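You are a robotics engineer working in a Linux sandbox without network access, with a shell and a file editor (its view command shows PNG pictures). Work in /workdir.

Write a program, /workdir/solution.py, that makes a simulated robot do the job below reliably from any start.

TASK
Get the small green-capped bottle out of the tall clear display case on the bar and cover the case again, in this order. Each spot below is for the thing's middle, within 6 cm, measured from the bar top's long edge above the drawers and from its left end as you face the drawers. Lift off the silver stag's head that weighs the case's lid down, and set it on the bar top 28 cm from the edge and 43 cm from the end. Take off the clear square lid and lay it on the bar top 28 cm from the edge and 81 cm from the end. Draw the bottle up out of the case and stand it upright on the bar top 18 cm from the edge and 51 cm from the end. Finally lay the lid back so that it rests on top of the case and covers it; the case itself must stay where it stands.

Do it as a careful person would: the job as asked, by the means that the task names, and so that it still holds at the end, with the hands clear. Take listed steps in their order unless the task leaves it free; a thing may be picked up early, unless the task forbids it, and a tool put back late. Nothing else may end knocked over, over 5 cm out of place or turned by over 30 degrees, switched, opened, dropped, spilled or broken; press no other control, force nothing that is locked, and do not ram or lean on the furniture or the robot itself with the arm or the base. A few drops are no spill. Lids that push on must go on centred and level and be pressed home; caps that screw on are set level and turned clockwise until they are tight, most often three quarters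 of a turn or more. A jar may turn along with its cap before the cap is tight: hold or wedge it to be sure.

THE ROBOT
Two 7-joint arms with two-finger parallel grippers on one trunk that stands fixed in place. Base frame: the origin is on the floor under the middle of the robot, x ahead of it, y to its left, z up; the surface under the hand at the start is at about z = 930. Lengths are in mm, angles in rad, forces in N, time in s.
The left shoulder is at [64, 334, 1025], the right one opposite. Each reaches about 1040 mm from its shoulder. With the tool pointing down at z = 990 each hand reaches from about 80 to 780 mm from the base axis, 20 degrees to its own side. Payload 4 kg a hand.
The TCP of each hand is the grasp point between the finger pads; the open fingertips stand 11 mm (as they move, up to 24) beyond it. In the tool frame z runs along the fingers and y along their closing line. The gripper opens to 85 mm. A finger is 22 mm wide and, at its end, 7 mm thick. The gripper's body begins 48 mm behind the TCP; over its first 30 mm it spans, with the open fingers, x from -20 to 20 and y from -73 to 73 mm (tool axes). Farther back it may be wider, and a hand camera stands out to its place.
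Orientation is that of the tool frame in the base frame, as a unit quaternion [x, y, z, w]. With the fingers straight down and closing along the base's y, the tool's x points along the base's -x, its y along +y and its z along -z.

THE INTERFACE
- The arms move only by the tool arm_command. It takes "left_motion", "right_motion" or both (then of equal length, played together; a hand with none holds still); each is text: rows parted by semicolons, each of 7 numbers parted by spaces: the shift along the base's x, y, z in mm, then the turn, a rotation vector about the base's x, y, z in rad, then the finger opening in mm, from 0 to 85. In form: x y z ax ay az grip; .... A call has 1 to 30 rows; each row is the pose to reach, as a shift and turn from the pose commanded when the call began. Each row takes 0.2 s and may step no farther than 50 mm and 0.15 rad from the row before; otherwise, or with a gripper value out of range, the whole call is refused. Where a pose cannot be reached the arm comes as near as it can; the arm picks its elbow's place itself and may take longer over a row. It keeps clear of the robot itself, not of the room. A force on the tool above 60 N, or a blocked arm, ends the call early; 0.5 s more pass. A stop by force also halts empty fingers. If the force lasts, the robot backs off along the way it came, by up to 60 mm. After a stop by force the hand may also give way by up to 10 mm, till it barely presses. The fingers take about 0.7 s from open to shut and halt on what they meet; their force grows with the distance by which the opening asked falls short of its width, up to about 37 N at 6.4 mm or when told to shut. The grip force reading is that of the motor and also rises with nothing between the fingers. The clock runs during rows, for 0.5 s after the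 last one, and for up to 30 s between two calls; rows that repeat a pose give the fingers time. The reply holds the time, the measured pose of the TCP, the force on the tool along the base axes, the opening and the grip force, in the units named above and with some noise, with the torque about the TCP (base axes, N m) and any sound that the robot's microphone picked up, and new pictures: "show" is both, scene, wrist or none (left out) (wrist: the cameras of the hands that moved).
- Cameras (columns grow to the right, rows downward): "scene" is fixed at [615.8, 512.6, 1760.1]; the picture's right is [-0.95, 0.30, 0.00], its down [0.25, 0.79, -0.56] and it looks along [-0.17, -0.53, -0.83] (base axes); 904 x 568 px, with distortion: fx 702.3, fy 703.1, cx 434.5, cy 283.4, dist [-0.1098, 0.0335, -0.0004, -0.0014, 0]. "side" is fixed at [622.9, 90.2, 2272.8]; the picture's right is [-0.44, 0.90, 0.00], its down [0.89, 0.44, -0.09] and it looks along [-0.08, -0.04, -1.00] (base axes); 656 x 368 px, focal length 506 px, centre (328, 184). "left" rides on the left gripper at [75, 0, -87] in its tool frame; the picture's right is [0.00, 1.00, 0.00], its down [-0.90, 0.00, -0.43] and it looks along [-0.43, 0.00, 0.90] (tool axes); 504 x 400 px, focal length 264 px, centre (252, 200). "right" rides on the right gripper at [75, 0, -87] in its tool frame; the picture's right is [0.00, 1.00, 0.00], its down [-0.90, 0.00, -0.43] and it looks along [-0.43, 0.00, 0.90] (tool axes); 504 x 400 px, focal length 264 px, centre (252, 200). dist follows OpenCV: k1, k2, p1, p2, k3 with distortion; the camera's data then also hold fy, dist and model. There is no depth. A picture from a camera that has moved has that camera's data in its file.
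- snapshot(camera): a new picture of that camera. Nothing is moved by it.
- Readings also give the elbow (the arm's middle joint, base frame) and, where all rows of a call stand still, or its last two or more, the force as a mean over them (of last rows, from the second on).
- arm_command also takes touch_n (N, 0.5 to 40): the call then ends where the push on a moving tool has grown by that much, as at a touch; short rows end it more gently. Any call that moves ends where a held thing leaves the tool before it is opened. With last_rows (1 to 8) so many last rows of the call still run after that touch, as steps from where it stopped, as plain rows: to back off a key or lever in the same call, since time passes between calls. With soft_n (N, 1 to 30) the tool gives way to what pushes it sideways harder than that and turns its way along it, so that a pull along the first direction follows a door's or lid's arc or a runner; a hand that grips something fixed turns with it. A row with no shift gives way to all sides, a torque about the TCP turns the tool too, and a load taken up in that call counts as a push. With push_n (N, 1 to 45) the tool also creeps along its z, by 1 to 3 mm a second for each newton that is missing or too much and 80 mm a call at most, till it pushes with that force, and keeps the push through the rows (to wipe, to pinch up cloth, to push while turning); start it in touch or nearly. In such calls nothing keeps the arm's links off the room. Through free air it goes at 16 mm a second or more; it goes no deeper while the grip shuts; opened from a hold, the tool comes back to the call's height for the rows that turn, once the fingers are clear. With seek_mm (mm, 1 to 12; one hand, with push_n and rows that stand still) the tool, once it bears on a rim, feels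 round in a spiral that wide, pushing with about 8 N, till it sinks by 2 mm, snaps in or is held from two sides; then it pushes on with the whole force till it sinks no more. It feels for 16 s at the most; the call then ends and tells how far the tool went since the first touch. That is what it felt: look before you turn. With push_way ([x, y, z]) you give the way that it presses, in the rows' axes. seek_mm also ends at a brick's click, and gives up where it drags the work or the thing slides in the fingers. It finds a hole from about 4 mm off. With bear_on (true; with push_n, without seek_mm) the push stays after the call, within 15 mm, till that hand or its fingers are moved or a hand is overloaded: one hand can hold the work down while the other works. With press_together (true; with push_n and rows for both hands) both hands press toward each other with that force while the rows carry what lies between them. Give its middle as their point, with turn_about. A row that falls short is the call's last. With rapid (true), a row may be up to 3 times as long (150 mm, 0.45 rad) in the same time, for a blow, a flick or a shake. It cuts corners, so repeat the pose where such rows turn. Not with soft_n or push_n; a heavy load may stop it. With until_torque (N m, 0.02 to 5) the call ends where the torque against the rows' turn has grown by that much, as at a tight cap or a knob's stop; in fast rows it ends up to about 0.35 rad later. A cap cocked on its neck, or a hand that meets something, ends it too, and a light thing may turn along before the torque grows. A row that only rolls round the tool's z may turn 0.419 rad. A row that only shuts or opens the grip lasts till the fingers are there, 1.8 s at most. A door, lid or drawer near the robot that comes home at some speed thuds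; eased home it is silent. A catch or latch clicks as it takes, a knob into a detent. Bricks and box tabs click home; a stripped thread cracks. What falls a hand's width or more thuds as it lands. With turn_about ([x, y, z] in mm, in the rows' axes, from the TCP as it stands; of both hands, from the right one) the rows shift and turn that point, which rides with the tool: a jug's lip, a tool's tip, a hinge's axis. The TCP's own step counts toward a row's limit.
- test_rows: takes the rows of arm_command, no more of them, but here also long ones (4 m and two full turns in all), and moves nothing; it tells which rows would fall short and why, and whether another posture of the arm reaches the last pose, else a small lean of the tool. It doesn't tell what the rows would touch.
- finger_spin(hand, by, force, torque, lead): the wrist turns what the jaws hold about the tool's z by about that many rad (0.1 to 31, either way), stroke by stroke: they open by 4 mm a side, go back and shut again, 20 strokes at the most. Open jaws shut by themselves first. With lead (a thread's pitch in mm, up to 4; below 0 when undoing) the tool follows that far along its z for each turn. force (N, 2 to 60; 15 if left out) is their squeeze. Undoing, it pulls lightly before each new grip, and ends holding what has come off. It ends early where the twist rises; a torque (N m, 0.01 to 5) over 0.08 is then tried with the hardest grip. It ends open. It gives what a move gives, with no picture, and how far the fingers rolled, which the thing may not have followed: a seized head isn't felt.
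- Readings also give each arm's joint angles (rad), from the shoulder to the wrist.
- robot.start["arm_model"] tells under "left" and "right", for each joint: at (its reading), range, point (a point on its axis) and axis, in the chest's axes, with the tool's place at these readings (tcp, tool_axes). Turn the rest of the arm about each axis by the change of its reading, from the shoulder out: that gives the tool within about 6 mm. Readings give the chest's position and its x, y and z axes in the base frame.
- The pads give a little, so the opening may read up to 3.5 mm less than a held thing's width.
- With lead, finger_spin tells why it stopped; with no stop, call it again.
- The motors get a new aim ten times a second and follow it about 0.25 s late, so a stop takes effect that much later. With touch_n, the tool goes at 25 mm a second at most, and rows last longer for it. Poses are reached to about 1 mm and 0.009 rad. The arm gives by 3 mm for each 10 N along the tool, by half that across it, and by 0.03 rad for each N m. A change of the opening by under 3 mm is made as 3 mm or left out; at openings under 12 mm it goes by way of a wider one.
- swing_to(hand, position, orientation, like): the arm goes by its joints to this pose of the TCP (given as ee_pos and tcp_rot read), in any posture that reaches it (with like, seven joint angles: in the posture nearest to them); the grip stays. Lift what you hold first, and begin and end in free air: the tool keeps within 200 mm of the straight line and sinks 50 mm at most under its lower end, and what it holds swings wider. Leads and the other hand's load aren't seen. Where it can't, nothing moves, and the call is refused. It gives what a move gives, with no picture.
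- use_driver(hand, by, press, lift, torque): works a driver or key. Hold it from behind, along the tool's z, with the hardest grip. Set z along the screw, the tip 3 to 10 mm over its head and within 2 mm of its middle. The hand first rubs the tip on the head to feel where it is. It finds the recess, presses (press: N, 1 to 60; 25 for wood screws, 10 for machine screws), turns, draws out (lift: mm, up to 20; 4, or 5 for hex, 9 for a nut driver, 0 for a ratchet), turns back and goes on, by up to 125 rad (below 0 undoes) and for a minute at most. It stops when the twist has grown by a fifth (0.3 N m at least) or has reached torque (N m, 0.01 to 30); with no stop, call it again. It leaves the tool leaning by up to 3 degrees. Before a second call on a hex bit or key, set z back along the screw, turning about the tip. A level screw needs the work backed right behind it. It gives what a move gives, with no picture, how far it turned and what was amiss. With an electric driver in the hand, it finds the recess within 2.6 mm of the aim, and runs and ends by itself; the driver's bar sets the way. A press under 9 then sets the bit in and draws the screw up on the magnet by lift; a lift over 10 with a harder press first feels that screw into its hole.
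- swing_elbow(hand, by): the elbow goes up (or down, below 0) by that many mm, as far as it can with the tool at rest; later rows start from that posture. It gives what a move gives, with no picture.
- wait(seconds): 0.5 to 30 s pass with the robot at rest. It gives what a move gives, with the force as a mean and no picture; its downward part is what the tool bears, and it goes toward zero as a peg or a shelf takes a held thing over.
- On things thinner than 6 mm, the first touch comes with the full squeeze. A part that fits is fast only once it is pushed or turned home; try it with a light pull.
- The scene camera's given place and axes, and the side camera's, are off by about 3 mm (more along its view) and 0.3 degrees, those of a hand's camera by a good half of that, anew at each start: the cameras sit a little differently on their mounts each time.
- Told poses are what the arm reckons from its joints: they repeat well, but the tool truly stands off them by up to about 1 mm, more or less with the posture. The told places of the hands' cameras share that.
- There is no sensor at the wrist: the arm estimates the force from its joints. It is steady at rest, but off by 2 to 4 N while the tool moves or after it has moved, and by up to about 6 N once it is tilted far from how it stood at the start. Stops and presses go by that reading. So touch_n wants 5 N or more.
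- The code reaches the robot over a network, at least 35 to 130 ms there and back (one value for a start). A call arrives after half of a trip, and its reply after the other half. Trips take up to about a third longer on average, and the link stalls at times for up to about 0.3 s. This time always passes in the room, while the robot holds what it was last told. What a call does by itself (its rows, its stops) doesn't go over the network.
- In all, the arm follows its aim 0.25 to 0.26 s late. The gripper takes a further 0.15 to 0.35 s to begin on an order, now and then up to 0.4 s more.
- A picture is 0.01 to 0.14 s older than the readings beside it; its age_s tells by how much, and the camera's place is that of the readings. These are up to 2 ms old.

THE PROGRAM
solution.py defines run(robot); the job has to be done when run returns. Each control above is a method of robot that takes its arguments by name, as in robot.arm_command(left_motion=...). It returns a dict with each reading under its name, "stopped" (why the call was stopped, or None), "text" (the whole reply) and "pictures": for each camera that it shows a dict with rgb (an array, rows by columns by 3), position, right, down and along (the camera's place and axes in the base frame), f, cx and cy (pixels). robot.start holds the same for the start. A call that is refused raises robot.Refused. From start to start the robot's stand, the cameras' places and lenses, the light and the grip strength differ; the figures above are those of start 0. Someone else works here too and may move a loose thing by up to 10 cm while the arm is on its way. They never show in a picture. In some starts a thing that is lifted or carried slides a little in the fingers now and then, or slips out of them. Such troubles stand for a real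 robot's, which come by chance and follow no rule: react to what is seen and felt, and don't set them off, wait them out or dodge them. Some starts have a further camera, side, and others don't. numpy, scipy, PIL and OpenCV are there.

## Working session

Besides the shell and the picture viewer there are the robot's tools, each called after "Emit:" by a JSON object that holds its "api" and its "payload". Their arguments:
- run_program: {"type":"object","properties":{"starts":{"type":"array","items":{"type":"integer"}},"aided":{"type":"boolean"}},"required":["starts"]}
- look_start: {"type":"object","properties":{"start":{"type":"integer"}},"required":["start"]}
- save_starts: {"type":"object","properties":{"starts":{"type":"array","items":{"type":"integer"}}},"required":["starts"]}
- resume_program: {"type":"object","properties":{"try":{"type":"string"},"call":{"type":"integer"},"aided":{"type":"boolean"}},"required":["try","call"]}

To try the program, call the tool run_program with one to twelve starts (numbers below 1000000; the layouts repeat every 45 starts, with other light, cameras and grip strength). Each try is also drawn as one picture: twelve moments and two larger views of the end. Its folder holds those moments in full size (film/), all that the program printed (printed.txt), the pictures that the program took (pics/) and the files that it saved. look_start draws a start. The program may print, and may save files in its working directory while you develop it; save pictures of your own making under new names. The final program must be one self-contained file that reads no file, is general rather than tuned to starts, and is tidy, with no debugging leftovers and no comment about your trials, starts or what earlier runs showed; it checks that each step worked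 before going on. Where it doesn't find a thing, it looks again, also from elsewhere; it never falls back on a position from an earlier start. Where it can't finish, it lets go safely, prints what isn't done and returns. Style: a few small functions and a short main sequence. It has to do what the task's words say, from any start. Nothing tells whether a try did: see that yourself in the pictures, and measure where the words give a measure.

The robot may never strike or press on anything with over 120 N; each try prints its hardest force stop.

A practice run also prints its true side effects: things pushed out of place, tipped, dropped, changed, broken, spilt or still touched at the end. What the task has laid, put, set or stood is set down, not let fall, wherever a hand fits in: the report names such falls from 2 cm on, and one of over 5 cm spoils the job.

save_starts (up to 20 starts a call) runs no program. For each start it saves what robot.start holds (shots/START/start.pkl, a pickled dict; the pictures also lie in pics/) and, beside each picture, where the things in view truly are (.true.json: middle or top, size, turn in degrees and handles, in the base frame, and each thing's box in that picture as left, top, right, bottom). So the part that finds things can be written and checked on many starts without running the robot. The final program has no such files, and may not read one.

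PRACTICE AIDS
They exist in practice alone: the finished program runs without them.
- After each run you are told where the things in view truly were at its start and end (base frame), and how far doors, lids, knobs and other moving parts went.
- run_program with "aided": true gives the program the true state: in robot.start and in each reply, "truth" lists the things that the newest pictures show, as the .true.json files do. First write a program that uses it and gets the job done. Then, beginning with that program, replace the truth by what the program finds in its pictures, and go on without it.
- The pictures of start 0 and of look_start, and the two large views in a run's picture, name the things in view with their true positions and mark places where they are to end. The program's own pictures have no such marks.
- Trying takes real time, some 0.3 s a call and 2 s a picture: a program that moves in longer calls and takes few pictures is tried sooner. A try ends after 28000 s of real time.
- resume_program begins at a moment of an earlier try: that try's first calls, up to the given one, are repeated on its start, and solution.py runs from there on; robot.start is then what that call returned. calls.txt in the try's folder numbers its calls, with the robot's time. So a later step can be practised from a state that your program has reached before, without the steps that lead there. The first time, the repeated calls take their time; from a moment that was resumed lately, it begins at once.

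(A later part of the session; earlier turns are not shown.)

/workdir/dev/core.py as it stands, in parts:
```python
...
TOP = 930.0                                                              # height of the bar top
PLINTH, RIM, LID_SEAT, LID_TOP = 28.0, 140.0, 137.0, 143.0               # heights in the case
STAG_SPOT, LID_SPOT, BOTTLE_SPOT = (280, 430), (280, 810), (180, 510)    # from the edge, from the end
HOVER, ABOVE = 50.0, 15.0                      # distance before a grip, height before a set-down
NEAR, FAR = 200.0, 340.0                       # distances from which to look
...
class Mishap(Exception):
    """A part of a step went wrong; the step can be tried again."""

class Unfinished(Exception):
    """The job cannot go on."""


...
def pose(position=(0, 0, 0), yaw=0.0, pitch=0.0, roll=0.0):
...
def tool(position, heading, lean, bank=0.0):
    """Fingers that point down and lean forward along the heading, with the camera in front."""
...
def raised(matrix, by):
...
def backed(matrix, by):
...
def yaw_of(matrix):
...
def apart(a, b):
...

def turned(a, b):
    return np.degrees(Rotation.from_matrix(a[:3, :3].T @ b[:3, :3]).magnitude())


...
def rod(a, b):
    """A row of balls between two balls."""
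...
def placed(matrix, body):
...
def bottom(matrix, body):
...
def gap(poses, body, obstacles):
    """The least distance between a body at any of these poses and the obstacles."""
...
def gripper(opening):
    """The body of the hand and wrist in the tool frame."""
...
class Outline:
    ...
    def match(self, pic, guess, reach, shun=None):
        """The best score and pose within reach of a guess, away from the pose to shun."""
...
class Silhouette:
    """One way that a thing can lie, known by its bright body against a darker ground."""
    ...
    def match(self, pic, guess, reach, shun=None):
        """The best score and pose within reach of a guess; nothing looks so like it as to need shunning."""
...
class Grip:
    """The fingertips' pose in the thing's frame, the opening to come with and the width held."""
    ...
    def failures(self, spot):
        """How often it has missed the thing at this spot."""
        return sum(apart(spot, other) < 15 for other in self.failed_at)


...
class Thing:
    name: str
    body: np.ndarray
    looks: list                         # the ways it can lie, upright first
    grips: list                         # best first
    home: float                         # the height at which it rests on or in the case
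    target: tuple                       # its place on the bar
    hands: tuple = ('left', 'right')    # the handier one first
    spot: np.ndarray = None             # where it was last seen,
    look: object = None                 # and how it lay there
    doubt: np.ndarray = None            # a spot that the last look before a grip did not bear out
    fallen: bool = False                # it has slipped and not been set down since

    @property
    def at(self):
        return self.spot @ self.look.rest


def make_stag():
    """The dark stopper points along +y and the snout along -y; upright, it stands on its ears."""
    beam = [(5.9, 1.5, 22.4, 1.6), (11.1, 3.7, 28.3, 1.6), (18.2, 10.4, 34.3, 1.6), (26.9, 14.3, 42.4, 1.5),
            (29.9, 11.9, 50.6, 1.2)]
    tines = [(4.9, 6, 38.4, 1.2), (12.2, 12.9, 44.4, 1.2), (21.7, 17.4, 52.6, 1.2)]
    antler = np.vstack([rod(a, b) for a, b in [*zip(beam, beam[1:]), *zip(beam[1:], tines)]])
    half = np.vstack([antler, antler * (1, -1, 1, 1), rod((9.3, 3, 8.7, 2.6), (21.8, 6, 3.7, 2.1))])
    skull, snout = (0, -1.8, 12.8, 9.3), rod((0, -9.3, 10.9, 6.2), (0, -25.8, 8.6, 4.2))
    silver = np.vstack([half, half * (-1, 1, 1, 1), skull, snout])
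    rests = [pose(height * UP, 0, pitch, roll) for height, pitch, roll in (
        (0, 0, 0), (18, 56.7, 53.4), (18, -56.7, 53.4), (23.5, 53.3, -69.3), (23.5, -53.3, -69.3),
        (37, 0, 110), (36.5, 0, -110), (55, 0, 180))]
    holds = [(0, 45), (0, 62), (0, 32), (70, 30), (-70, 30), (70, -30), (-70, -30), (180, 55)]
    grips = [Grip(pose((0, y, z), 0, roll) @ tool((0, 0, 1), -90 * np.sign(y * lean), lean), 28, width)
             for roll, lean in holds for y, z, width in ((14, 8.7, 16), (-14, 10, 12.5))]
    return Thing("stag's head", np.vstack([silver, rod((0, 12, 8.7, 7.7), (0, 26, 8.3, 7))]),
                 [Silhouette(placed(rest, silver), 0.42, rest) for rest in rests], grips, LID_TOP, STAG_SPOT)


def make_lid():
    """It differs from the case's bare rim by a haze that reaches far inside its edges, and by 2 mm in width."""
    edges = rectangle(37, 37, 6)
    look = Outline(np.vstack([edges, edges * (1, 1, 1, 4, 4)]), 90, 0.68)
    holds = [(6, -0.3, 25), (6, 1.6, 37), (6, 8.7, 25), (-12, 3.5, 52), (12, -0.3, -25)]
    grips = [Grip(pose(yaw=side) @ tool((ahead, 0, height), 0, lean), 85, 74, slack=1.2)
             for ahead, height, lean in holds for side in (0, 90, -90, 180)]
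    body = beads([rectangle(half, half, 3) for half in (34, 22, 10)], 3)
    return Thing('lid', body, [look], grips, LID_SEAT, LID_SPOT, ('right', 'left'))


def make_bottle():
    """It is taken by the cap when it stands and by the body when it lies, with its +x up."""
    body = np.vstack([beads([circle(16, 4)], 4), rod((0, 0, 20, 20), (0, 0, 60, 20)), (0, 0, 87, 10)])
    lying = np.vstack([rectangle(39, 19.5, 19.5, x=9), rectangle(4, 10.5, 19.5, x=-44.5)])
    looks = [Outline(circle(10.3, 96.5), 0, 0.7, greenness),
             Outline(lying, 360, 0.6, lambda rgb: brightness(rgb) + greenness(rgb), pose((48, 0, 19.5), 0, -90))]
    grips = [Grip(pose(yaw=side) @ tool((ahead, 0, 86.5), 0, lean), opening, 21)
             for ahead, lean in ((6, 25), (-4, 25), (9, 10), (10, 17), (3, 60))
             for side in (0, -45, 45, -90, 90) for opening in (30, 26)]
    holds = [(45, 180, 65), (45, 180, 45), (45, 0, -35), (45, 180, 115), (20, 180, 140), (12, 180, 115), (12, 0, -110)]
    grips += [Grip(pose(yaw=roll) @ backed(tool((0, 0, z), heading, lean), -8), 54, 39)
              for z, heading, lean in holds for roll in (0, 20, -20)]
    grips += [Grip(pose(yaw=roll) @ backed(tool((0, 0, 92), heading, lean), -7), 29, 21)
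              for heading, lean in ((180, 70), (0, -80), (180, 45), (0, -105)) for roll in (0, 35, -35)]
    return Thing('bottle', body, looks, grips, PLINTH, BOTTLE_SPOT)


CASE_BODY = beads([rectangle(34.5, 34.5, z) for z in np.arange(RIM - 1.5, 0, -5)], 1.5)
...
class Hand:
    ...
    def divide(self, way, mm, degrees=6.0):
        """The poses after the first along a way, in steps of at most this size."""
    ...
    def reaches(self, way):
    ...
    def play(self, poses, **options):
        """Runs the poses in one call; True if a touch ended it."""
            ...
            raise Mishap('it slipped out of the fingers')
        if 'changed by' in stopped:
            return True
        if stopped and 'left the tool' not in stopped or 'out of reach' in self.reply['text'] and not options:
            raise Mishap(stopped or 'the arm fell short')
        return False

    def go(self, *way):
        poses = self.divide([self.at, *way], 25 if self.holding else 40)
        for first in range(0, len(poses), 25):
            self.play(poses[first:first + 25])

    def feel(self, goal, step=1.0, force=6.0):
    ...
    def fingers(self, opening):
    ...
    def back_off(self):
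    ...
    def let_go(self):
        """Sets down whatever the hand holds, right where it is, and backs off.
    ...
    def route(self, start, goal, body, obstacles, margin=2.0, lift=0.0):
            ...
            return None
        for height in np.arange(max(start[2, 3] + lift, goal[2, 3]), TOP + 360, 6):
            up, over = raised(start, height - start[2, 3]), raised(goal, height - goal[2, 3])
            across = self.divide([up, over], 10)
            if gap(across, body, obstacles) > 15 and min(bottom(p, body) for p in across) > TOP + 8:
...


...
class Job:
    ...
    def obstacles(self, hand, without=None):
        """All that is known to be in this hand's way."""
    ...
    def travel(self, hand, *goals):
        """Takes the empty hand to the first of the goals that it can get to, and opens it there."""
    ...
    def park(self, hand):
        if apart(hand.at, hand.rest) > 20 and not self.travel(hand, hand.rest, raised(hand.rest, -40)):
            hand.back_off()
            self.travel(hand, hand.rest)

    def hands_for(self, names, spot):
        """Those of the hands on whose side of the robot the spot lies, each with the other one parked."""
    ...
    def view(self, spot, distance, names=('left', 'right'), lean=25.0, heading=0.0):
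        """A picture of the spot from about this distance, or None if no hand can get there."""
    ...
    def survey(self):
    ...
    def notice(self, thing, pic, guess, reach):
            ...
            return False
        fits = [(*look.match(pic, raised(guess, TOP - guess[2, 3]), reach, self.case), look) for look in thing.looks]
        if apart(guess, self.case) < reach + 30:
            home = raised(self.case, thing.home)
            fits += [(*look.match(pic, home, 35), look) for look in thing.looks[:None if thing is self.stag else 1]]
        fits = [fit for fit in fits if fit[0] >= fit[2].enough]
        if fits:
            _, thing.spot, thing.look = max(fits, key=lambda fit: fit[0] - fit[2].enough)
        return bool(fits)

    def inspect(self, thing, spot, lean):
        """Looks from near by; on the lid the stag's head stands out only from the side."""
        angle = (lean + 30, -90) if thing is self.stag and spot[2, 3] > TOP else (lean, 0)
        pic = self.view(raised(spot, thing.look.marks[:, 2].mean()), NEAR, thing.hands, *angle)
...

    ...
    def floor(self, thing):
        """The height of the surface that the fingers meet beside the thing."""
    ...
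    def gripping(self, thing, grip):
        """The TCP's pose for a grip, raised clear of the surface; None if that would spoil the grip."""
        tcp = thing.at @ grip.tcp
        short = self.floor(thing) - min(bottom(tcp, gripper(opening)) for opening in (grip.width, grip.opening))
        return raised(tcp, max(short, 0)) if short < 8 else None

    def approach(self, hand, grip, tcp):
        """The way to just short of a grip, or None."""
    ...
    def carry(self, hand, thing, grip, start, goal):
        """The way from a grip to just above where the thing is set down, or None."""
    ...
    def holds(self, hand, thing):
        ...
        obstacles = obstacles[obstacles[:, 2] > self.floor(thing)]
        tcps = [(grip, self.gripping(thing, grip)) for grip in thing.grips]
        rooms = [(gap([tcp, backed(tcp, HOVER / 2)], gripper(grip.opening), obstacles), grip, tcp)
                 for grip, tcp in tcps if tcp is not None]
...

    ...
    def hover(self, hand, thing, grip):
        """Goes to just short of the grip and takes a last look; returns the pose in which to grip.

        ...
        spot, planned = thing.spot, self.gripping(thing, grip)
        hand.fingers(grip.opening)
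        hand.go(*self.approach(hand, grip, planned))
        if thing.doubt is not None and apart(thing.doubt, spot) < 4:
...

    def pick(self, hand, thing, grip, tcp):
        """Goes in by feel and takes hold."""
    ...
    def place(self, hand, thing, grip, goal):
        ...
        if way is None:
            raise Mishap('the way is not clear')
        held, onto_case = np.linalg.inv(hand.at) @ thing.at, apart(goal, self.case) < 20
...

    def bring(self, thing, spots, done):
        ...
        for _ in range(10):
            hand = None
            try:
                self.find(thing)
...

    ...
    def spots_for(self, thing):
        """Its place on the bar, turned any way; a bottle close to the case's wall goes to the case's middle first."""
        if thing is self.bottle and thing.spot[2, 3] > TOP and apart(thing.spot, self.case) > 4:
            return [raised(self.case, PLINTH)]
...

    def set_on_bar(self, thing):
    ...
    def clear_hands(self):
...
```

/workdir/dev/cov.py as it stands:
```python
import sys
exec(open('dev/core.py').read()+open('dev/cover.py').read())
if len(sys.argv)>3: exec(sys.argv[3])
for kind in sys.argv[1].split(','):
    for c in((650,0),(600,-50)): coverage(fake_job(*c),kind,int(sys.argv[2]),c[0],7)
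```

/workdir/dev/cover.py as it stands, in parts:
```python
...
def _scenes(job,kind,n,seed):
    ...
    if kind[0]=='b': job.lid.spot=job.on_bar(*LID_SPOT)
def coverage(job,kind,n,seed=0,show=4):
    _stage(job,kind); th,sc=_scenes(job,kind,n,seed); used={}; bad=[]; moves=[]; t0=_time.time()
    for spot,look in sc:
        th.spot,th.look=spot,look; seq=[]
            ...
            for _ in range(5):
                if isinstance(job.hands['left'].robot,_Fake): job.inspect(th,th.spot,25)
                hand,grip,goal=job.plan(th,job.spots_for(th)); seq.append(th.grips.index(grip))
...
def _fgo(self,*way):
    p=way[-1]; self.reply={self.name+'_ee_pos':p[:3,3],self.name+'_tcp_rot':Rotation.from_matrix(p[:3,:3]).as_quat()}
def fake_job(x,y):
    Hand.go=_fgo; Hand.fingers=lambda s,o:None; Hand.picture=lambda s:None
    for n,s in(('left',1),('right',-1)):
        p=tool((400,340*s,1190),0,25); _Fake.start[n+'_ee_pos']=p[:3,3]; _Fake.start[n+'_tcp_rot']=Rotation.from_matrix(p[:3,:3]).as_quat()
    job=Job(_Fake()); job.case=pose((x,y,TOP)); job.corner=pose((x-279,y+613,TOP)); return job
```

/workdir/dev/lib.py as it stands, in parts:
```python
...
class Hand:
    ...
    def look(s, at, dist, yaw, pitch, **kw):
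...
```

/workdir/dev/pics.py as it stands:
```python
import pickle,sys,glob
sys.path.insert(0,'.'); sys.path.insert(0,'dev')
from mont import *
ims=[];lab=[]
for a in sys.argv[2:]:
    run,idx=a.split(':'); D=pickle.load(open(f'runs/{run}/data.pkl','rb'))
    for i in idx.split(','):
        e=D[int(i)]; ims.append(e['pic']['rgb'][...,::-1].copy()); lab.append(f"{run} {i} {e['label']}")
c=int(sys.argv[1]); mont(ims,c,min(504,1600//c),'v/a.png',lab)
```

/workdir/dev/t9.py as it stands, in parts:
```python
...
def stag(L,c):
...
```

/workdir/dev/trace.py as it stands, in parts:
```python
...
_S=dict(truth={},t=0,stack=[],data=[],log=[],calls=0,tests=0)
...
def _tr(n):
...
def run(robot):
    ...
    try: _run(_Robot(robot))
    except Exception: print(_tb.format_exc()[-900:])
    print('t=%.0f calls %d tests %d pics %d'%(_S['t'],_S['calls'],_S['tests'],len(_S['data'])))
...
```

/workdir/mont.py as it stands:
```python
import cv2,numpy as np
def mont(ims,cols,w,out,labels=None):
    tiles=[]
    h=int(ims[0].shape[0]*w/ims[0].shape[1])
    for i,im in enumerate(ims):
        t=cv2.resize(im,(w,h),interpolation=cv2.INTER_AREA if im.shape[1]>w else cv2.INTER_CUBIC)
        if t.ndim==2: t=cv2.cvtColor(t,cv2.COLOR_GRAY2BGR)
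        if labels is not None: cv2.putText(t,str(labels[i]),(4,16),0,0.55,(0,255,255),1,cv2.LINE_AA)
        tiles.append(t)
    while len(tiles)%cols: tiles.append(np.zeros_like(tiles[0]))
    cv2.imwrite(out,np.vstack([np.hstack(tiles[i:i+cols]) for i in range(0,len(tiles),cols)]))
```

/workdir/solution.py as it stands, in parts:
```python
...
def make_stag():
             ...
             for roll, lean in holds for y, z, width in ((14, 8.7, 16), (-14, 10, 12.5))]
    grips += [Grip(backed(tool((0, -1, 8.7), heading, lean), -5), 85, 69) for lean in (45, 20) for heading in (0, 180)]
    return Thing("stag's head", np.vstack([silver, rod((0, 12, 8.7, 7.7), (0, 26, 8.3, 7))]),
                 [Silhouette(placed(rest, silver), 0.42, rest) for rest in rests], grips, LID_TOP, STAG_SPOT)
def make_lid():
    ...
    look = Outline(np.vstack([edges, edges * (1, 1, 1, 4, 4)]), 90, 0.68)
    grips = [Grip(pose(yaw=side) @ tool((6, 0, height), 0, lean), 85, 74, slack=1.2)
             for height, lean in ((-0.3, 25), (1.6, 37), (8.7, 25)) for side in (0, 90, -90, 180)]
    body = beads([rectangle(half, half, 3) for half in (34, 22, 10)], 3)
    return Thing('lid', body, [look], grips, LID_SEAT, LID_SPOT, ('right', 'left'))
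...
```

```bash
cd /workdir; python - <<'EOF'
p='dev/core.py'
s=open(p).read()
def rep(x,y,n=1):
    global s
    assert s.count(x)==n,(x,s.count(x))
    s=s.replace(x,y)
rep("""    holds = [(0, 45), (0, 62), (0, 32), (70, 30), (-70, 30), (70, -30), (-70, -30), (180, 55)]
""","""    holds = [(0, 45), (0, 62), (0, 32), (18, 42), (-18, 42), (70, 30), (-70, 30), (70, -30), (-70, -30),
             (115, 30), (-115, 30), (50, 50), (-50, 50), (180, 55)]
""")
rep("""    holds = [(6, -0.3, 25), (6, 1.6, 37), (6, 8.7, 25), (-12, 3.5, 52), (12, -0.3, -25)]
    grips = [Grip(pose(yaw=side) @ tool((ahead, 0, height), 0, lean), 85, 74, slack=1.2)
             for ahead, height, lean in holds for side in (0, 90, -90, 180)]
""","""    grips = [Grip(pose(yaw=side) @ tool((6, 0, height), 0, lean), 85, 74, slack=1.2)
             for height, lean in ((-0.3, 25), (1.6, 37), (8.7, 25)) for side in (0, 90, -90, 180)]
""")
rep("""    home: float                         # the height at which it rests on or in the case
""","""    home: float                         # the height at which it rests on or in the case,
    home_scores: list                   # and the least scores there for the ways it can lie
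""")
rep("""    return Thing("stag's head", np.vstack([silver, rod((0, 12, 8.7, 7.7), (0, 26, 8.3, 7))]),
                 [Silhouette(placed(rest, silver), 0.42, rest) for rest in rests], grips, LID_TOP, STAG_SPOT)
""","""    body = np.vstack([silver, rod((0, 12, 8.7, 7.7), (0, 26, 8.3, 7))])
    looks = [Silhouette(placed(rest, silver), 0.42, rest) for rest in rests]
    return Thing("stag's head", body, looks, grips, LID_TOP, [0.32] + 7 * [0.42], STAG_SPOT)
""")
rep("grips, LID_SEAT, LID_SPOT,","grips, LID_SEAT, [0.68], LID_SPOT,")
rep("grips, PLINTH, BOTTLE_SPOT)","grips, PLINTH, [0.7], BOTTLE_SPOT)")
rep('''    """It is taken by the cap when it stands and by the body when it lies, with its +x up."""''',
    '''    """It is taken by the cap when it stands; when it lies, with its +x up, by the body if there is room."""''')
rep("""        fits = [(*look.match(pic, raised(guess, TOP - guess[2, 3]), reach, self.case), look) for look in thing.looks]
        if apart(guess, self.case) < reach + 30:
            home = raised(self.case, thing.home)
            fits += [(*look.match(pic, home, 35), look) for look in thing.looks[:None if thing is self.stag else 1]]
        fits = [fit for fit in fits if fit[0] >= fit[2].enough]
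        if fits:
""","""        on_bar, home = raised(guess, TOP - guess[2, 3]), raised(self.case, thing.home)
        fits = [(*look.match(pic, on_bar, reach, self.case), look, look.enough) for look in thing.looks]
        if apart(guess, self.case) < reach + 30:
            fits += [(*look.match(pic, home, 35), look, least) for look, least in zip(thing.looks, thing.home_scores)]
        fits = [(score, spot, look) for score, spot, look, least in fits if score >= least]
        if fits:
""")
rep("""def turned(a, b):
""","""def aloft(spot):
    return spot[2, 3] > TOP + 1


def turned(a, b):
""")
rep("thing is self.stag and spot[2, 3] > TOP else","thing is self.stag and aloft(spot) else")
rep("thing is self.bottle and thing.spot[2, 3] > TOP and","thing is self.bottle and aloft(thing.spot) and")
rep("""        if apart(hand.at, hand.rest) > 20 and not self.travel(hand, hand.rest, raised(hand.rest, -40)):
            hand.back_off()
            self.travel(hand, hand.rest)
""","""        rests = [raised(hand.rest, -by) for by in (0, 40, 100)]
        if apart(hand.at, hand.rest) > 20 and not self.travel(hand, *rests):
            hand.back_off()
            self.travel(hand, *rests)
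""")
rep("""        tcps = [(grip, self.gripping(thing, grip)) for grip in thing.grips]
""","""        tcps = [(grip, self.gripping(thing, grip)) for grip in thing.grips if grip.failures(thing.spot) < 2]
""")
open(p,'w').write(s)
p='dev/cover.py'
s=open(p).read()
s=s.replace("    p=way[-1]; self.reply","    if not way: return\n    p=way[-1]; self.reply")
open(p,'w').write(s)
EOF
awk 'length>120{print FILENAME": "FNR": "length}' dev/core.py
cat > dev/covreal.py <<'EOF'

def run(robot):
    job=Job(robot); job.clear_hands(); job.survey(); job.clear_hands()
    for kind,n in (('bwall',25),('bfree',20),('sfree',35),('lwall',12)):
        coverage(job,kind,n,1,10)
EOF
python - <<'EOF'
s=open('/workdir/dev/cover.py').read()
s=s.replace("if isinstance(job.hands['left'].robot,_Fake): job.inspect(th,th.spot,25)","job.view(raised(th.spot,20),NEAR,th.hands)")
s=s.replace("def coverage(","Hand.picture=lambda s:None\ndef coverage(")
open('/workdir/dev/cover.py','w').write(s.replace("Hand.picture=lambda s:None\ndef coverage(job,kind,n,seed=0,show=4):\n","def coverage(job,kind,n,seed=0,show=4):\n    Hand.picture=lambda s:None\n"))
EOF
export OMP_NUM_THREADS=1; (timeout 250 python dev/cov.py bwall,bfree 40 > /tmp/a.txt 2>&1 &  timeout 250 python dev/cov.py lwall,sfree 60 > /tmp/b.txt 2>&1; wait); cat /tmp/a.txt /tmp/b.txt | cut -c1-250
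```

```text
bwall 38/40 moves [27 11] 24s grips {50: 5, 51: 2, 52: 3, 62: 3, 64: 2, 66: 2, 70: 2, 71: 5, 72: 6, 73: 7, 75: 4, 76: 2, 78: 4, 81: 1, 82: 1} 
   bad (47,65 y172 L1) (22,60 y10 L1)
bwall 38/40 moves [24 14] 25s grips {50: 12, 52: 2, 62: 6, 65: 1, 70: 1, 71: 4, 72: 8, 73: 6, 75: 2, 76: 3, 78: 1, 81: 1, 82: 5} 
   bad (46,64 y15 L1) (26,-67 y-16 L1)
bfree 38/40 moves [35  3] 10s grips {50: 22, 51: 5, 52: 4, 59: 2, 60: 1, 72: 3, 74: 1, 75: 2, 79: 1} 
   bad (9,87 y-152 L1) (25,76 y29 L1)
bfree 40/40 moves [37  3] 15s grips {50: 20, 51: 5, 52: 4, 59: 1, 61: 1, 63: 1, 71: 1, 72: 2, 73: 3, 75: 5} 
   bad 
lwall 59/60 moves [59] 4s grips {0: 3, 1: 29, 5: 27} 
   bad (35,-81 y24 L0)
lwall 60/60 moves [60] 3s grips {0: 3, 1: 32, 5: 25} 
   bad 
sfree 59/60 moves [42  9  6  2] 23s grips {0: 35, 1: 14, 2: 3, 4: 3, 7: 1, 8: 3, 10: 1, 18: 2, 20: 12, 23: 6, 25: 4, 27: 2} 
   bad (78,83 y-25 L0)
sfree 58/60 moves [43  8  5  2] 19s grips {0: 35, 1: 13, 2: 4, 3: 1, 5: 1, 6: 1, 7: 2, 8: 1, 16: 1, 18: 4, 19: 2, 20: 9, 21: 2, 23: 2, 25: 4} 
   bad (260,204 y35 L5) (42,108 y124 L0)
```

```bash
cd /workdir; cat > dev/exercise.py <<'EOF'

def _set_up(job,th,spot,look):
    goal=spot@look.rest; base=th.spot
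    for yaw in (range(0,360,45) if th is job.bottle else [0]):
        th.spot=base@pose(yaw=yaw)
        for hand in job.hands_for(th.hands,th.spot):
            for grip,come in job.holds(hand,th):
                way=job.carry(hand,th,grip,come[-1],goal)
                if way and gap([backed(raised(way[-1],-ABOVE),d) for d in (0,25,50)],gripper(grip.opening),job.obstacles(hand,th))>2 and hand.reaches([*come,*way,raised(way[-1],-ABOVE),backed(way[-1],HOVER)]):
                    try:
                        job.pick(hand,th,grip,job.hover(hand,th,grip)); job.place(hand,th,grip,goal)
                        th.spot,th.look=spot,look
                    except Mishap as m: print('   setup g%d:'%th.grips.index(grip),m); hand.let_go()
                    th.fallen=True
                    return th.grips.index(grip)
    th.spot=base
def _exercise(job,kind,n):
    seed=int(abs(job.hands['left'].robot.start['left_ee_pos'][1]*10))
    th,sc=_scenes(job,kind,40,seed); done=0; plan=Job.plan
    for spot,look in sc:
        if kind[0]=='s' and look is th.looks[0] and _random.random()<0.6: continue
        g=_set_up(job,th,spot,look)
        if g is None: continue
        n0=len(_S['log']); print('SET g%d L%d rel'%(g,th.looks.index(look)),(spot-job.case)[:2,3].round(),'y%.0f'%yaw_of(spot))
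        job.set_on_bar(th)
        print('   used',[l.split('->')[1].split('[')[0].strip() for l in _S['log'][n0:] if '  -> ' in l and 'grip' in l],'end',_tr(th.name),'case',_tr('case'))
        done+=1
        if done==n: break
def _run(robot):
    job=Job(robot); job.clear_hands(); job.survey(); job.set_on_bar(job.stag)
    if 's' in _EX: _exercise(job,'sfree',_EX['s'])
    if 'b' in _EX:
        job.set_on_bar(job.lid); job.set_on_bar(job.bottle); _exercise(job,'bwall',_EX['b'])
    job.clear_hands()
EOF
cat dev/core.py dev/trace.py dev/cover.py dev/exercise.py > solution.py; echo "_EX={'s':5}" >> solution.py
```

```text
(no output)
```

Emit:
{"api": "run_program", "payload": {"starts": [41,42,44], "aided": true}}

```text
start 41: the program ran to its end; ended at 512 s after 341 calls; force stops 0; side effects: none; picture: runs/043_start41/film.png
truly, at the start (base frame, mm): stag head pourer middle [652.0, -1.0, 1099.0], turned 0.0 degrees; bar top top [747.0, 0.0, 930.0], turned -90.0 degrees; display case lid middle [650.0, 0.0, 1070.0], turned 0.0 degrees; clear display case middle [650.0, 0.0, 1000.0], turned 0.0 degrees
truly, at the end (base frame, mm): stag head pourer middle [651.0, 180.0, 956.0], turned -79.0 degrees; bar top top [747.0, 0.0, 930.0], turned -90.0 degrees; display case lid middle [650.0, 0.0, 1070.0], turned 0.0 degrees; clear display case middle [650.0, 0.0, 1000.0], turned 0.0 degrees
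truly, parts that move: top left bar cupboard drawer slides from 0 (shut) to 455 (open) mm: 0 at the start, 0 to 0 on the way, 0 at the end; second left bar cupboard drawer slides from 0 (shut) to 455 (open) mm: 0 at the start, 0 to 0 on the way, 0 at the end; atomiser button slides from 0 (shut) to 4 (open) mm: -0 at the start, -0 to -0 on the way, -0 at the end
   setup g0: it slipped out of the fingers
SET g0 L1 rel [-104.   84.] y72
  found stag's head look 0 [563.  98. 956.] y40 t1
   used ['left grip 0'] end [654. 182. 956.] y41 t1 case [ 650.    0. 1000.] y0 t0
SET g0 L5 rel [-40. 209.] y-54
  found stag's head look 5 [592. 192. 955.] y-56 t110
stag's head: it is not where it was
  found stag's head look 5 [592. 192. 955.] y-56 t110
   used ['left grip 0', 'left grip 0'] end [651. 166. 956.] y-9 t1 case [ 650.    0. 1000.] y0 t0
SET g0 L2 rel [ -8. 159.] y-26
  found stag's head look 2 [624. 144. 955.] y-26 t70
   used ['left grip 0'] end [654. 180. 956.] y19 t1 case [ 650.    0. 1000.] y0 t0
SET g0 L0 rel [-194.  100.] y113
  found stag's head look 0 [456.  98. 956.] y116 t1
   used ['left grip 5'] end [656. 184. 956.] y161 t1 case [ 650.    0. 1000.] y0 t0
SET g5 L0 rel [ 31. 279.] y-56
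  found stag's head look 0 [680. 275. 956.] y-56 t1
stag's head: it slipped out of the fingers
  found stag's head look 0 [667. 214. 956.] y-81 t1
   used ['left grip 1', 'left grip 1'] end [651. 180. 956.] y-79 t1 case [ 650.    0. 1000.] y0 t0
t=512 calls 341 tests 122 pics 36

start 42: the program ran to its end; ended at 105 s after 80 calls; force stops 0; side effects: none; picture: runs/043_start42/film.png
truly, at the start (base frame, mm): stag head pourer middle [552.0, -1.0, 1099.0], turned 0.0 degrees; bar top top [647.0, 0.0, 930.0], turned -90.0 degrees; display case lid middle [550.0, 0.0, 1070.0], turned 0.0 degrees; clear display case middle [550.0, 0.0, 1000.0], turned 0.0 degrees
truly, at the end (base frame, mm): stag head pourer middle [486.0, 210.0, 956.0], turned -85.0 degrees; bar top top [647.0, 0.0, 930.0], turned -90.0 degrees; display case lid middle [550.0, 0.0, 1070.0], turned 0.0 degrees; clear display case middle [550.0, 0.0, 1000.0], turned 0.0 degrees; mixing glass middle [831.0, 63.0, 1005.0], turned -90.0 degrees; ice cube middle [831.0, 62.0, 1035.0], turned -52.0 degrees; ice cube middle [840.0, 43.0, 1019.0], turned -63.0 degrees; footed glass middle [868.0, 348.0, 988.0], turned -90.0 degrees; round hip flask middle [772.0, -443.0, 977.0], turned -102.0 degrees
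   setup g0: the arm fell short
while letting go: it slipped out of the fingers
SET g0 L1 rel [-49. 233.] y-113
stag's head: the arm fell short
stag's head: the arm fell short
stag's head: the arm fell short
stag's head: the arm fell short
stag's head: the arm fell short
stag's head: the arm fell short
stag's head: the arm fell short
stag's head: the arm fell short
stag's head: the arm fell short
stag's head: the arm fell short
Traceback (most recent call last):
  File "solution.py", line 861, in run
    try: _run(_Robot(robot))
         ~~~~^^^^^^^^^^^^^^^
  File "solution.py", line 949, in _run
    if 's' in _EX: _exercise(job,'sfree',_EX['s'])
                   ~~~~~~~~~^^^^^^^^^^^^^^^^^^^^^^
  File "solution.py", line 943, in _exercise
    job.set_on_bar(th)
    ~~~~~~~~~~~~~~^^^^
  File "solution.py", line 744, in set_on_bar
    self.bring(thing, lambda: self.spots_for(thing), lambda: self.stands(thing))
    ~~~~~~~~~~^^^^^^^^^^^^^^^^^^^^^^^^^^^^^^^^^^^^^^^^^^^^^^^^^^^^^^^^^^^^^^^^^^
  File "solution.py", line 732, in bring
    raise Unfinished(f'the {thing.name} could not be put in its place')
<run_path>.Unfinished: the stag's head could not be put in its place

t=105 calls 80 tests 29 pics 8

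start 44: the program ran to its end; ended at 175 s after 107 calls; force stops 0; side effects: stag pourer was dropped, not set down; picture: runs/043_start44/film.png
truly, at the start (base frame, mm): stag head pourer middle [652.0, -1.0, 1099.0], turned 0.0 degrees; bar top top [747.0, 0.0, 930.0], turned -90.0 degrees; display case lid middle [650.0, 0.0, 1070.0], turned 0.0 degrees; clear display case middle [650.0, 0.0, 1000.0], turned 0.0 degrees
truly, at the end (base frame, mm): stag head pourer middle [692.0, 75.0, 956.0], turned 115.0 degrees; bar top top [747.0, 0.0, 930.0], turned -90.0 degrees; display case lid middle [650.0, -4.0, 1070.0], turned -3.0 degrees; clear display case middle [651.0, -4.0, 1000.0], turned -3.0 degrees
truly, parts that move: top left bar cupboard drawer slides from 0 (shut) to 455 (open) mm: 0 at the start, 0 to 0 on the way, 0 at the end
stag's head: it slipped out of the fingers
  found stag's head look 0 [692.  75. 956.] y115 t1
stag's head: no way to move it was found
  found stag's head look 0 [692.  75. 956.] y115 t1
stag's head: no way to move it was found
  found stag's head look 0 [692.  75. 956.] y115 t1
stag's head: no way to move it was found
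  found stag's head look 0 [692.  75. 956.] y115 t1
stag's head: no way to move it was found
  found stag's head look 0 [692.  75. 956.] y115 t1
stag's head: no way to move it was found
  found stag's head look 0 [692.  75. 956.] y115 t1
stag's head: no way to move it was found
  found stag's head look 0 [692.  75. 956.] y115 t1
stag's head: no way to move it was found
  found stag's head look 0 [692.  75. 956.] y115 t1
stag's head: no way to move it was found
  found stag's head look 0 [692.  75. 956.] y115 t1
stag's head: no way to move it was found
Traceback (most recent call last):
  File "solution.py", line 861, in run
    try: _run(_Robot(robot))
         ~~~~^^^^^^^^^^^^^^^
  File "solution.py", line 948, in _run
    job=Job(robot); job.clear_hands(); job.survey(); job.set_on_bar(job.stag)
                                                     ~~~~~~~~~~~~~~^^^^^^^^^^
  File "solution.py", line 744, in set_on_bar
    self.bring(thing, lambda: self.spots_for(thing), lambda: self.stands(thing))
    ~~~~~~~~~~^^^^^^^^^^^^^^^^^^^^^^^^^^^^^^^^^^^^^^^^^^^^^^^^^^^^^^^^^^^^^^^^^^
  File "solution.py", line 732, in bring
    raise Unfinished(f'the {thing.name} could not be put in its place')
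<run_path>.Unfinished: the stag's head could not be put in its place

t=175 calls 107 tests 36 pics 24
```

```bash
cd /workdir; echo == 44; awk '/pick stag/{n++} n>=1' runs/043_start44/log.txt | grep -v "test:\|match" | cut -c1-200 | head -22; echo == 42; awk '/pick stag/{n++} n>=2' runs/043_start42/log.txt | grep -v "match" | cut -c1-330 | head -24; python dev/pics.py 2 043_start44:-1 043_start42:-1
```

```text
== 44
  36.6 pick stag's head
  39.2    l [ 653.5   67.4 1139.9] f [ 0.3 -0.3 -1.1] w 28.3 gf 0.0  | [ 652.   -1. 1099.] y0 t1
  41.7    l [ 652.8   32.2 1104.7] f [0.3 0.8 0.1] w 28.3 gf 0.1  | [ 652.   -1. 1099.] y0 t1
  44.8    l [ 653.2   31.9 1097.7] f [-0.5  0.6  1.3] w 28.3 gf 0.1 stopped in row 12 (left hand): the force on the tool changed | [ 652.   -1. 1099.] y0 t1
  45.5    l [ 653.3   32.1 1098.8] f [-0.7  0.6 -0.3] w 28.3 gf 0.1  | [ 652.   -1. 1099.] y0 t1
  47.1    l [ 653.3   32.1 1098.8] f [-0.7  0.6 -0.3] w 19.6 gf 0.1  | [ 652.   -1. 1099.] y0 t1
  48.6    l [ 653.3   32.1 1098.7] f [-0.6  0.6 -0.4] w 16.1 gf 31.7  | [ 652.   -1. 1099.] y-2 t1
  48.6 place stag's head
  50.3    l [ 652.1  128.8 1114.1] f [-0.3  1.   0.6] w 5.3 gf 0.1 stopped in row 6 (left hand): the held thing left the tool;  heard: thud | [676.  74. 970.] y128 t15
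  50.3 !! place stag's head Mishap('it slipped out of the fingers')
  51.2    l [ 651.9  164.2 1149. ] f [ 0.3 -0.6 -1.2] w 5.3 gf 0.1  | [692.  75. 956.] y115 t1
  51.2 find stag's head
  52.9    l [ 649.9   70.1 1169.3] f [0.1 0.2 0.3] w 5.3 gf 0.1  
  55.0    l [ 650.3   70.5 1169.8] f [ 0.   0.2 -0.7] w 85.1 gf 0.0  
  55.0    pic 6 call 38
  55.0   notice stag's head False [652.2  96.4 930. ] y-0.3 look 0 | true [692.  75. 956.] y115 t1
  61.4    l [ 600.3   95.6 1042.2] f [-0.1 -0.1  0.8] w 85.1 gf 0.1  
  61.4    pic 7 call 41
  61.4   notice stag's head True [691.5  75.8 930. ] y113.7 look 0 | true [692.  75. 956.] y115 t1
  61.4 plan stag's head
  65.5    l [ 400.1  341.3 1189.7] f [0.9 0.4 1.6] w 85.1 gf 0.0  
  65.5 !! plan stag's head Mishap('no way to move it was found')
== 42
  76.1 pick stag's head
  77.9    l [548.5 250.4 997.5] f [-0.4  1.3 -1. ] w 27.5 gf 0.2  | [547. 178. 956.] y0 t1
  80.7    l [548.8 214.5 961.5] f [ 0.4  2.2 -0.2] w 27.5 gf 0.0  | [547. 178. 956.] y0 t1
  83.7    l [547.9 214.4 954.1] f [ 0.1  2.2 -0.1] w 27.5 gf 0.0 stopped in row 12 (left hand): the force on the tool changed | [547. 178. 956.] y0 t1
  84.5    l [548.  214.3 955.4] f [ 0.1  2.  -1.4] w 27.5 gf 0.1  | [547. 178. 956.] y0 t1
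  86.1    l [547.6 214.3 955.8] f [-0.2  1.8 -1.7] w 18.9 gf 0.1  | [547. 178. 956.] y0 t1
  87.7    l [547.7 214.2 955.7] f [-0.2  1.7 -1.6] w 15.1 gf 35.4  | [547. 178. 956.] y-2 t1
  87.7 place stag's head
  92.0    l [521.1 210.3 999.7] f [-2.8 -0.6 -0.4] w 15.1 gf 35.3  left hand out of reach, approached as far as the arm can: row 16 (row 16: joint 6 at its end (1 is at the shoulder); sho | [489. 198. 989.] y-63 t29
  92.0 !! place stag's head Mishap('the arm fell short')
  94.1    l [521.  210.1 980.9] f [-1.8 -1.6 -0.8] w 5.7 gf 0.0 stopped in row 7 (left hand): the force on the tool changed  | [486. 210. 956.] y-85 t1
  94.1 find stag's head
  94.1    test: left hand would fall short: row 1, 2 (row 1: joint 6 at its end (1 is at the shoulder); short by 88.0 mm and 0.0 rad; another posture of the arm reaches the last pose)
  95.2    l [528.6 208.7 993.6] f [-2.2  0.3 -1.4] w 5.7 gf 0.1  left hand out of reach, approached as far as the arm can: row 1 (row 1: joint 6 at its end (1 is at the shoulder); short 
  95.2 !! find stag's head Mishap('the arm fell short')
  95.2 find stag's head
  95.2    test: left hand would fall short: row 1, 2 (row 1: joint 6 at its end (1 is at the shoulder); short by 94.0 mm and 0.0 rad; another posture of the arm reaches the last pose)
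  96.3    l [529.1 208.9 995.7] f [-2.2  0.3 -1.7] w 5.7 gf 0.1  left hand out of reach, approached as far as the arm can: row 1 (row 1: joint 6 at its end (1 is at the shoulder); short 
  96.3 !! find stag's head Mishap('the arm fell short')
  96.3 find stag's head
  96.3    test: left hand would fall short: row 1, 2 (row 1: joint 6 at its end (1 is at the shoulder); short by 91.0 mm and 0.0 rad; another posture of the arm reaches the last pose)
  97.4    l [530.1 208.8 998.1] f [-2.3 -0.3 -1.8] w 5.7 gf 0.1  left hand out of reach, approached as far as the arm can: row 1 (row 1: joint 6 at its end (1 is at the shoulder); short 
  97.4 !! find stag's head Mishap('the arm fell short')
  97.4 find stag's head
```

View /workdir/runs/043_start42/film.png

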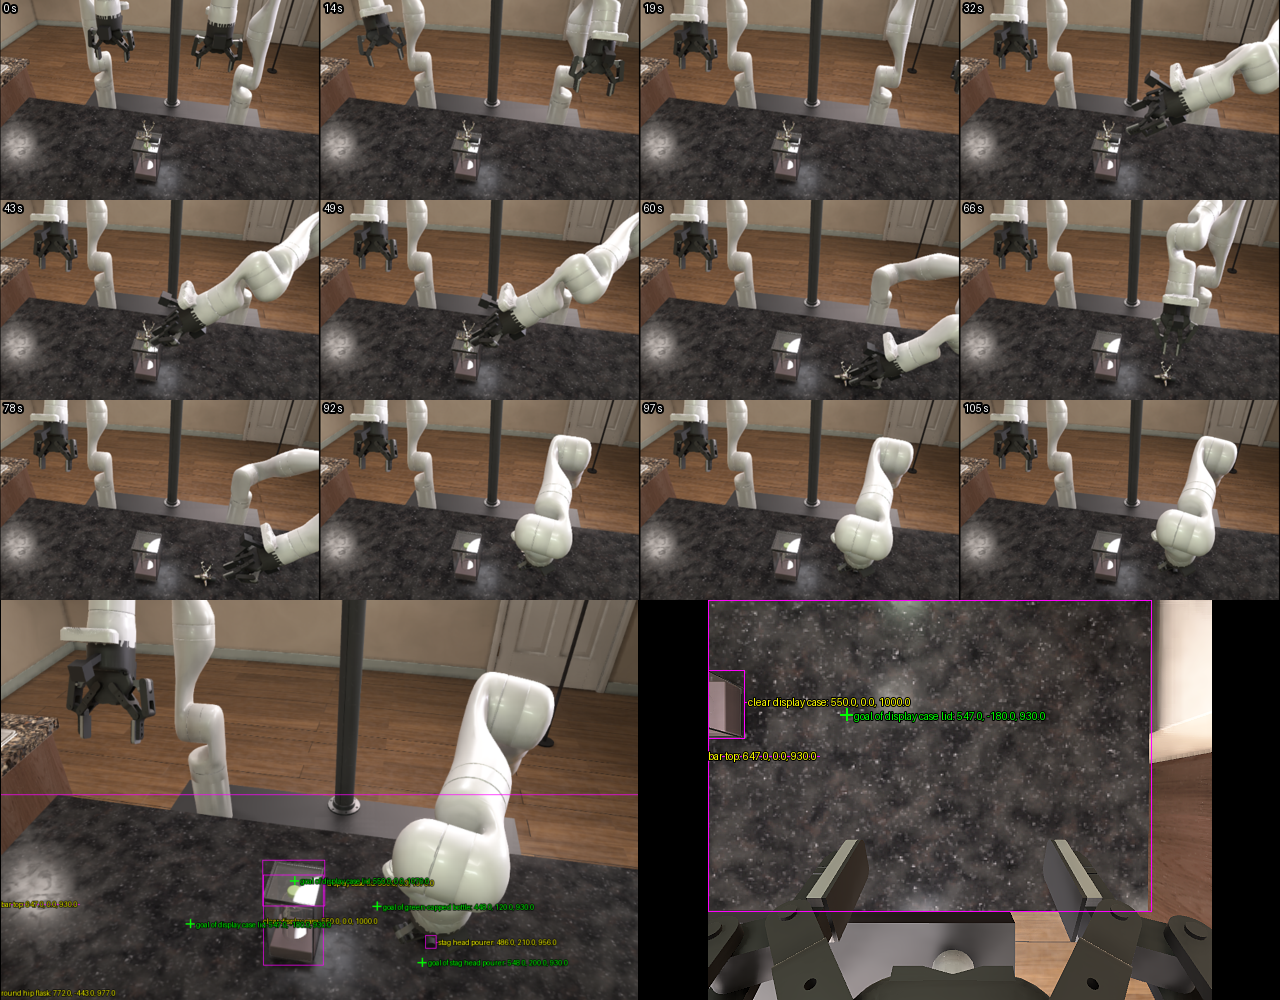

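```bash
cd /workdir; python - <<'EOF'
p='dev/core.py'
s=open(p).read()
def rep(x,y,n=1):
    global s
    assert s.count(x)==n,(x,s.count(x))
    s=s.replace(x,y)
rep("""    body = np.vstack([silver, rod((0, 12""","""    grips += [Grip(backed(tool((0, -1, 8.7), heading, lean), -5), 85, 69) for lean in (45, 20) for heading in (0, 180)]
    body = np.vstack([silver, rod((0, 12""")
rep("""        short = self.floor(thing) - min(bottom(tcp, gripper(opening)) for opening in (grip.width, grip.opening))
        return raised(tcp, max(short, 0)) if short < 8 else None
""","""        short = self.floor(thing) - min(bottom(tcp, gripper(opening)) for opening in (grip.width, grip.opening))
        uneven = abs(tcp[2, 1]) * grip.opening
        return raised(tcp, max(short, 0)) if short < 8 and uneven < 28 else None
""")
rep("""        if 'changed by' in stopped:
            return True
        if stopped and 'left the tool' not in stopped or 'out of reach' in self.reply['text'] and not options:
            raise Mishap(stopped or 'the arm fell short')
        return False

    def go(self, *way):
        poses = self.divide([self.at, *way], 25 if self.holding else 40)
        for first in range(0, len(poses), 25):
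            self.play(poses[first:first + 25])
""","""        if stopped and 'changed by' not in stopped and 'left the tool' not in stopped:
            raise Mishap(stopped)
        return 'changed by' in stopped

    def follow(self, way):
        \"\"\"Moves along the way; False if the arm fell short of it.\"\"\"
        poses = self.divide([self.at, *way], 25 if self.holding else 40)
        for first in range(0, len(poses), 25):
            self.play(poses[first:first + 25])
            if 'out of reach' in self.reply['text']:
                return False
        return True

    def go(self, *way):
        \"\"\"Moves along the way, or else comes back as it went.\"\"\"
        poses = [self.at, *self.divide([self.at, *way], 25)]
        if not self.follow(way):
            got = np.argmin([np.linalg.norm((matrix - self.at)[:3, 3]) + turned(matrix, self.at) for matrix in poses])
            self.follow(poses[got::-1])
            raise Mishap('the arm fell short')
""")
rep("""        for height in np.arange(max(start[2, 3] + lift, goal[2, 3]), TOP + 360, 6):
            up, over = raised(start, height - start[2, 3]), raised(goal, height - goal[2, 3])
""","""        for height in np.arange(min(start[2, 3] + lift, goal[2, 3]), TOP + 360, 6):
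            up, over = raised(start, max(height - start[2, 3], lift)), raised(goal, max(height - goal[2, 3], 0))
""")
rep("""            hand = None
            try:""","""            hand = None
            try:""")
open(p,'w').write(s)
EOF
grep -n "failed_at" dev/core.py; sed -n '/def bring/,/raise Unfinished/p' dev/core.py; grep -h -m3 "out of reach" runs/043_start42/log.txt | cut -c1-100;  python - <<'EOF'
import pickle
st=pickle.load(open('/workdir/shots/0/start.pkl','rb')); print(st['arm_model']['left']['range'])
EOF
```

```text
267:        self.opening, self.width, self.slack, self.failed_at = opening, width, slack, []
271:        return sum(apart(spot, other) < 15 for other in self.failed_at)
682:            grip.failed_at.append(thing.spot)
    def bring(self, thing, spots, done):
        """Moves the thing to one of the spots until a look shows that it is done."""
        for _ in range(10):
            hand = None
            try:
                self.find(thing)
                if done() and not thing.fallen:
                    return
                hand, grip, goal = self.plan(thing, spots())
                self.pick(hand, thing, grip, self.hover(hand, thing, grip))
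                self.place(hand, thing, grip, goal)
            except Mishap as mishap:
                print(f'{thing.name}: {mishap}')
                if hand:
                    hand.let_go()
        raise Unfinished(f'the {thing.name} could not be put in its place')
  92.0    l [521.1 210.3 999.7] f [-2.8 -0.6 -0.4] w 15.1 gf 35.3  left hand out of reach, approache
  95.2    l [528.6 208.7 993.6] f [-2.2  0.3 -1.4] w 5.7 gf 0.1  left hand out of reach, approached 
  96.3    l [529.1 208.9 995.7] f [-2.2  0.3 -1.7] w 5.7 gf 0.1  left hand out of reach, approached 
[[-3.05433, 3.05433], [-2.19911, 2.19911], [-3.05433, 3.05433], [0.03491, 2.53073], [-3.05433, 3.05433], [-2.04204, 2.04204], [-3.05433, 3.05433]]
```

```bash
cd /workdir; python - <<'EOF'
p='dev/core.py'
s=open(p).read()
def rep(x,y,n=1):
    global s
    assert s.count(x)==n,(x,s.count(x))
    s=s.replace(x,y)
rep('''class Unfinished(Exception):
''','''class Misfit(Mishap):
    """The grip did not serve; another one may."""


class Unfinished(Exception):
''')
rep("raise Mishap('the arm fell short')","raise Misfit('the arm fell short')")
rep("raise Mishap('the way is not clear')","raise Misfit('the way is not clear')")
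rep("""            grip.failed_at.append(thing.spot)
            hand.fingers(grip.opening)
            raise Mishap('the fingers""","""            hand.fingers(grip.opening)
            raise Misfit('the fingers""")
rep("""                if hand:
                    hand.let_go()
""","""                if hand:
                    hand.let_go()
                    if isinstance(mishap, Misfit):
                        grip.failed_at.append(thing.spot)
""")
rep('''"""How often it has missed the thing at this spot."""''','''"""How often it has failed with the thing at this spot."""''')
rep("""        rests = [raised(hand.rest, -by) for by in (0, 40, 100)]
        if apart(hand.at, hand.rest) > 20 and not self.travel(hand, *rests):
            hand.back_off()
            self.travel(hand, *rests)
""","""        if apart(hand.at, hand.rest) > 20 and not self.travel(hand, hand.rest):
            hand.back_off()
            self.travel(hand, hand.rest)
""")
open(p,'w').write(s)
EOF
export OMP_NUM_THREADS=1; cat >> dev/cover.py <<'EOF'
_sc0=_scenes
def _scenes(job,kind,n,seed):
    if kind!='swall': return _sc0(job,kind,n,seed)
    rng=np.random.default_rng(seed); c=job.case; th=job.stag; out=[]
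    while len(out)<n:
        look=th.looks[rng.choice(8,p=[.6,.1,.1,.04,.04,.04,.04,.04])]; spot=pose(c[:3,3]+(rng.normal(0,50),rng.uniform(50,120),0),rng.uniform(-180,180))
        if gap([spot@look.rest],th.body,placed(c,CASE_BODY))>0: out.append((spot,look))
    return th,out
EOF
(timeout 500 python dev/cov.py bwall,bfree,lwall 40 > /tmp/a.txt 2>&1 &  timeout 500 python dev/cov.py swall,sfree 60 > /tmp/b.txt 2>&1; wait); cat /tmp/a.txt /tmp/b.txt | cut -c1-250
```

```text
bwall 39/40 moves [27 12] 63s grips {50: 6, 51: 2, 52: 3, 62: 5, 66: 2, 70: 2, 71: 5, 72: 7, 73: 7, 75: 3, 76: 2, 78: 4, 81: 1, 82: 2} 
   bad (22,60 y10 L1)
bwall 38/40 moves [24 14] 60s grips {50: 12, 52: 1, 59: 1, 62: 5, 65: 1, 70: 1, 71: 4, 72: 8, 73: 6, 75: 3, 76: 3, 78: 1, 81: 1, 82: 5} 
   bad (46,64 y15 L1) (26,-67 y-16 L1)
bfree 38/40 moves [35  3] 19s grips {50: 22, 51: 5, 52: 4, 59: 2, 60: 1, 72: 2, 74: 1, 75: 3, 79: 1} 
   bad (9,87 y-152 L1) (25,76 y29 L1)
bfree 40/40 moves [38  2] 26s grips {50: 19, 51: 5, 52: 4, 61: 1, 63: 1, 71: 1, 72: 3, 73: 3, 74: 1, 75: 4} 
   bad 
lwall 39/40 moves [39] 3s grips {0: 2, 1: 21, 5: 16} 
   bad (35,-81 y24 L0)
lwall 40/40 moves [40] 2s grips {0: 2, 1: 22, 5: 16} 
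   bad 
swall 58/60 moves [50  5  2  1] 33s grips {0: 31, 1: 15, 2: 3, 4: 1, 8: 1, 10: 1, 11: 1, 18: 1, 20: 6, 21: 3, 28: 5, 29: 2} 
   bad (21,66 y-32 L0) (74,104 y70 L1)
swall 60/60 moves [53  5  2] 23s grips {0: 26, 1: 18, 2: 3, 3: 2, 7: 2, 12: 1, 17: 1, 20: 5, 23: 1, 25: 1, 28: 2, 29: 7} 
   bad 
sfree 59/60 moves [43  8  6  2] 46s grips {0: 36, 1: 14, 2: 2, 4: 3, 6: 1, 8: 1, 10: 1, 18: 2, 20: 12, 23: 6, 25: 3, 27: 2, 28: 1, 29: 1} 
   bad (78,83 y-25 L0)
sfree 59/60 moves [44  8  6  1] 34s grips {0: 36, 1: 13, 2: 3, 3: 1, 5: 1, 8: 1, 16: 1, 18: 2, 19: 1, 20: 13, 21: 3, 23: 2, 25: 1, 29: 4} 
   bad (260,204 y35 L5)
```

```bash
cd /workdir; python - <<'EOF'
s=open('dev/exercise.py').read()
s=s.replace("""    if 'b' in _EX:""","""    if 'w' in _EX: _exercise(job,'swall',_EX['w'])
    if 'e' in _EX:
        for k in range(_EX['e']):
            G=job.stag.grips; job.stag.grips=[G[28+(k%4)]]+G[28:] if k%2 else G[30:]+G[28:30]; job.stag.fallen=True; n0=len(_S['log'])
            job.stag.target=(280+_random.uniform(-60,20),430+_random.uniform(-60,40))
            job.set_on_bar(job.stag); job.stag.grips=G
            print('  E2E',[l.split('->')[1].split(']')[0].strip() for l in _S['log'][n0:] if '  -> ' in l and 'grip' in l],_tr(job.stag.name))
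    if 'b' in _EX:""")
s=s.replace("def _run(robot):\n","def _run(robot):\n    global _EX\n    _EX=_EXS[round(abs(robot.start['left_ee_pos'][1]*10))%len(_EXS)] if '_EXS' in globals() else _EX\n")
open('dev/exercise.py','w').write(s)
s=open('dev/trace.py').read()
s=s.replace("print(_tb.format_exc()[-900:])","print(_tb.format_exc()[-330:])")
open('dev/trace.py','w').write(s)
EOF
cat dev/core.py dev/trace.py dev/cover.py dev/exercise.py > solution.py; echo "_EX={'s':2,'w':2,'e':3}" >> solution.py
```

```text
(no output)
```

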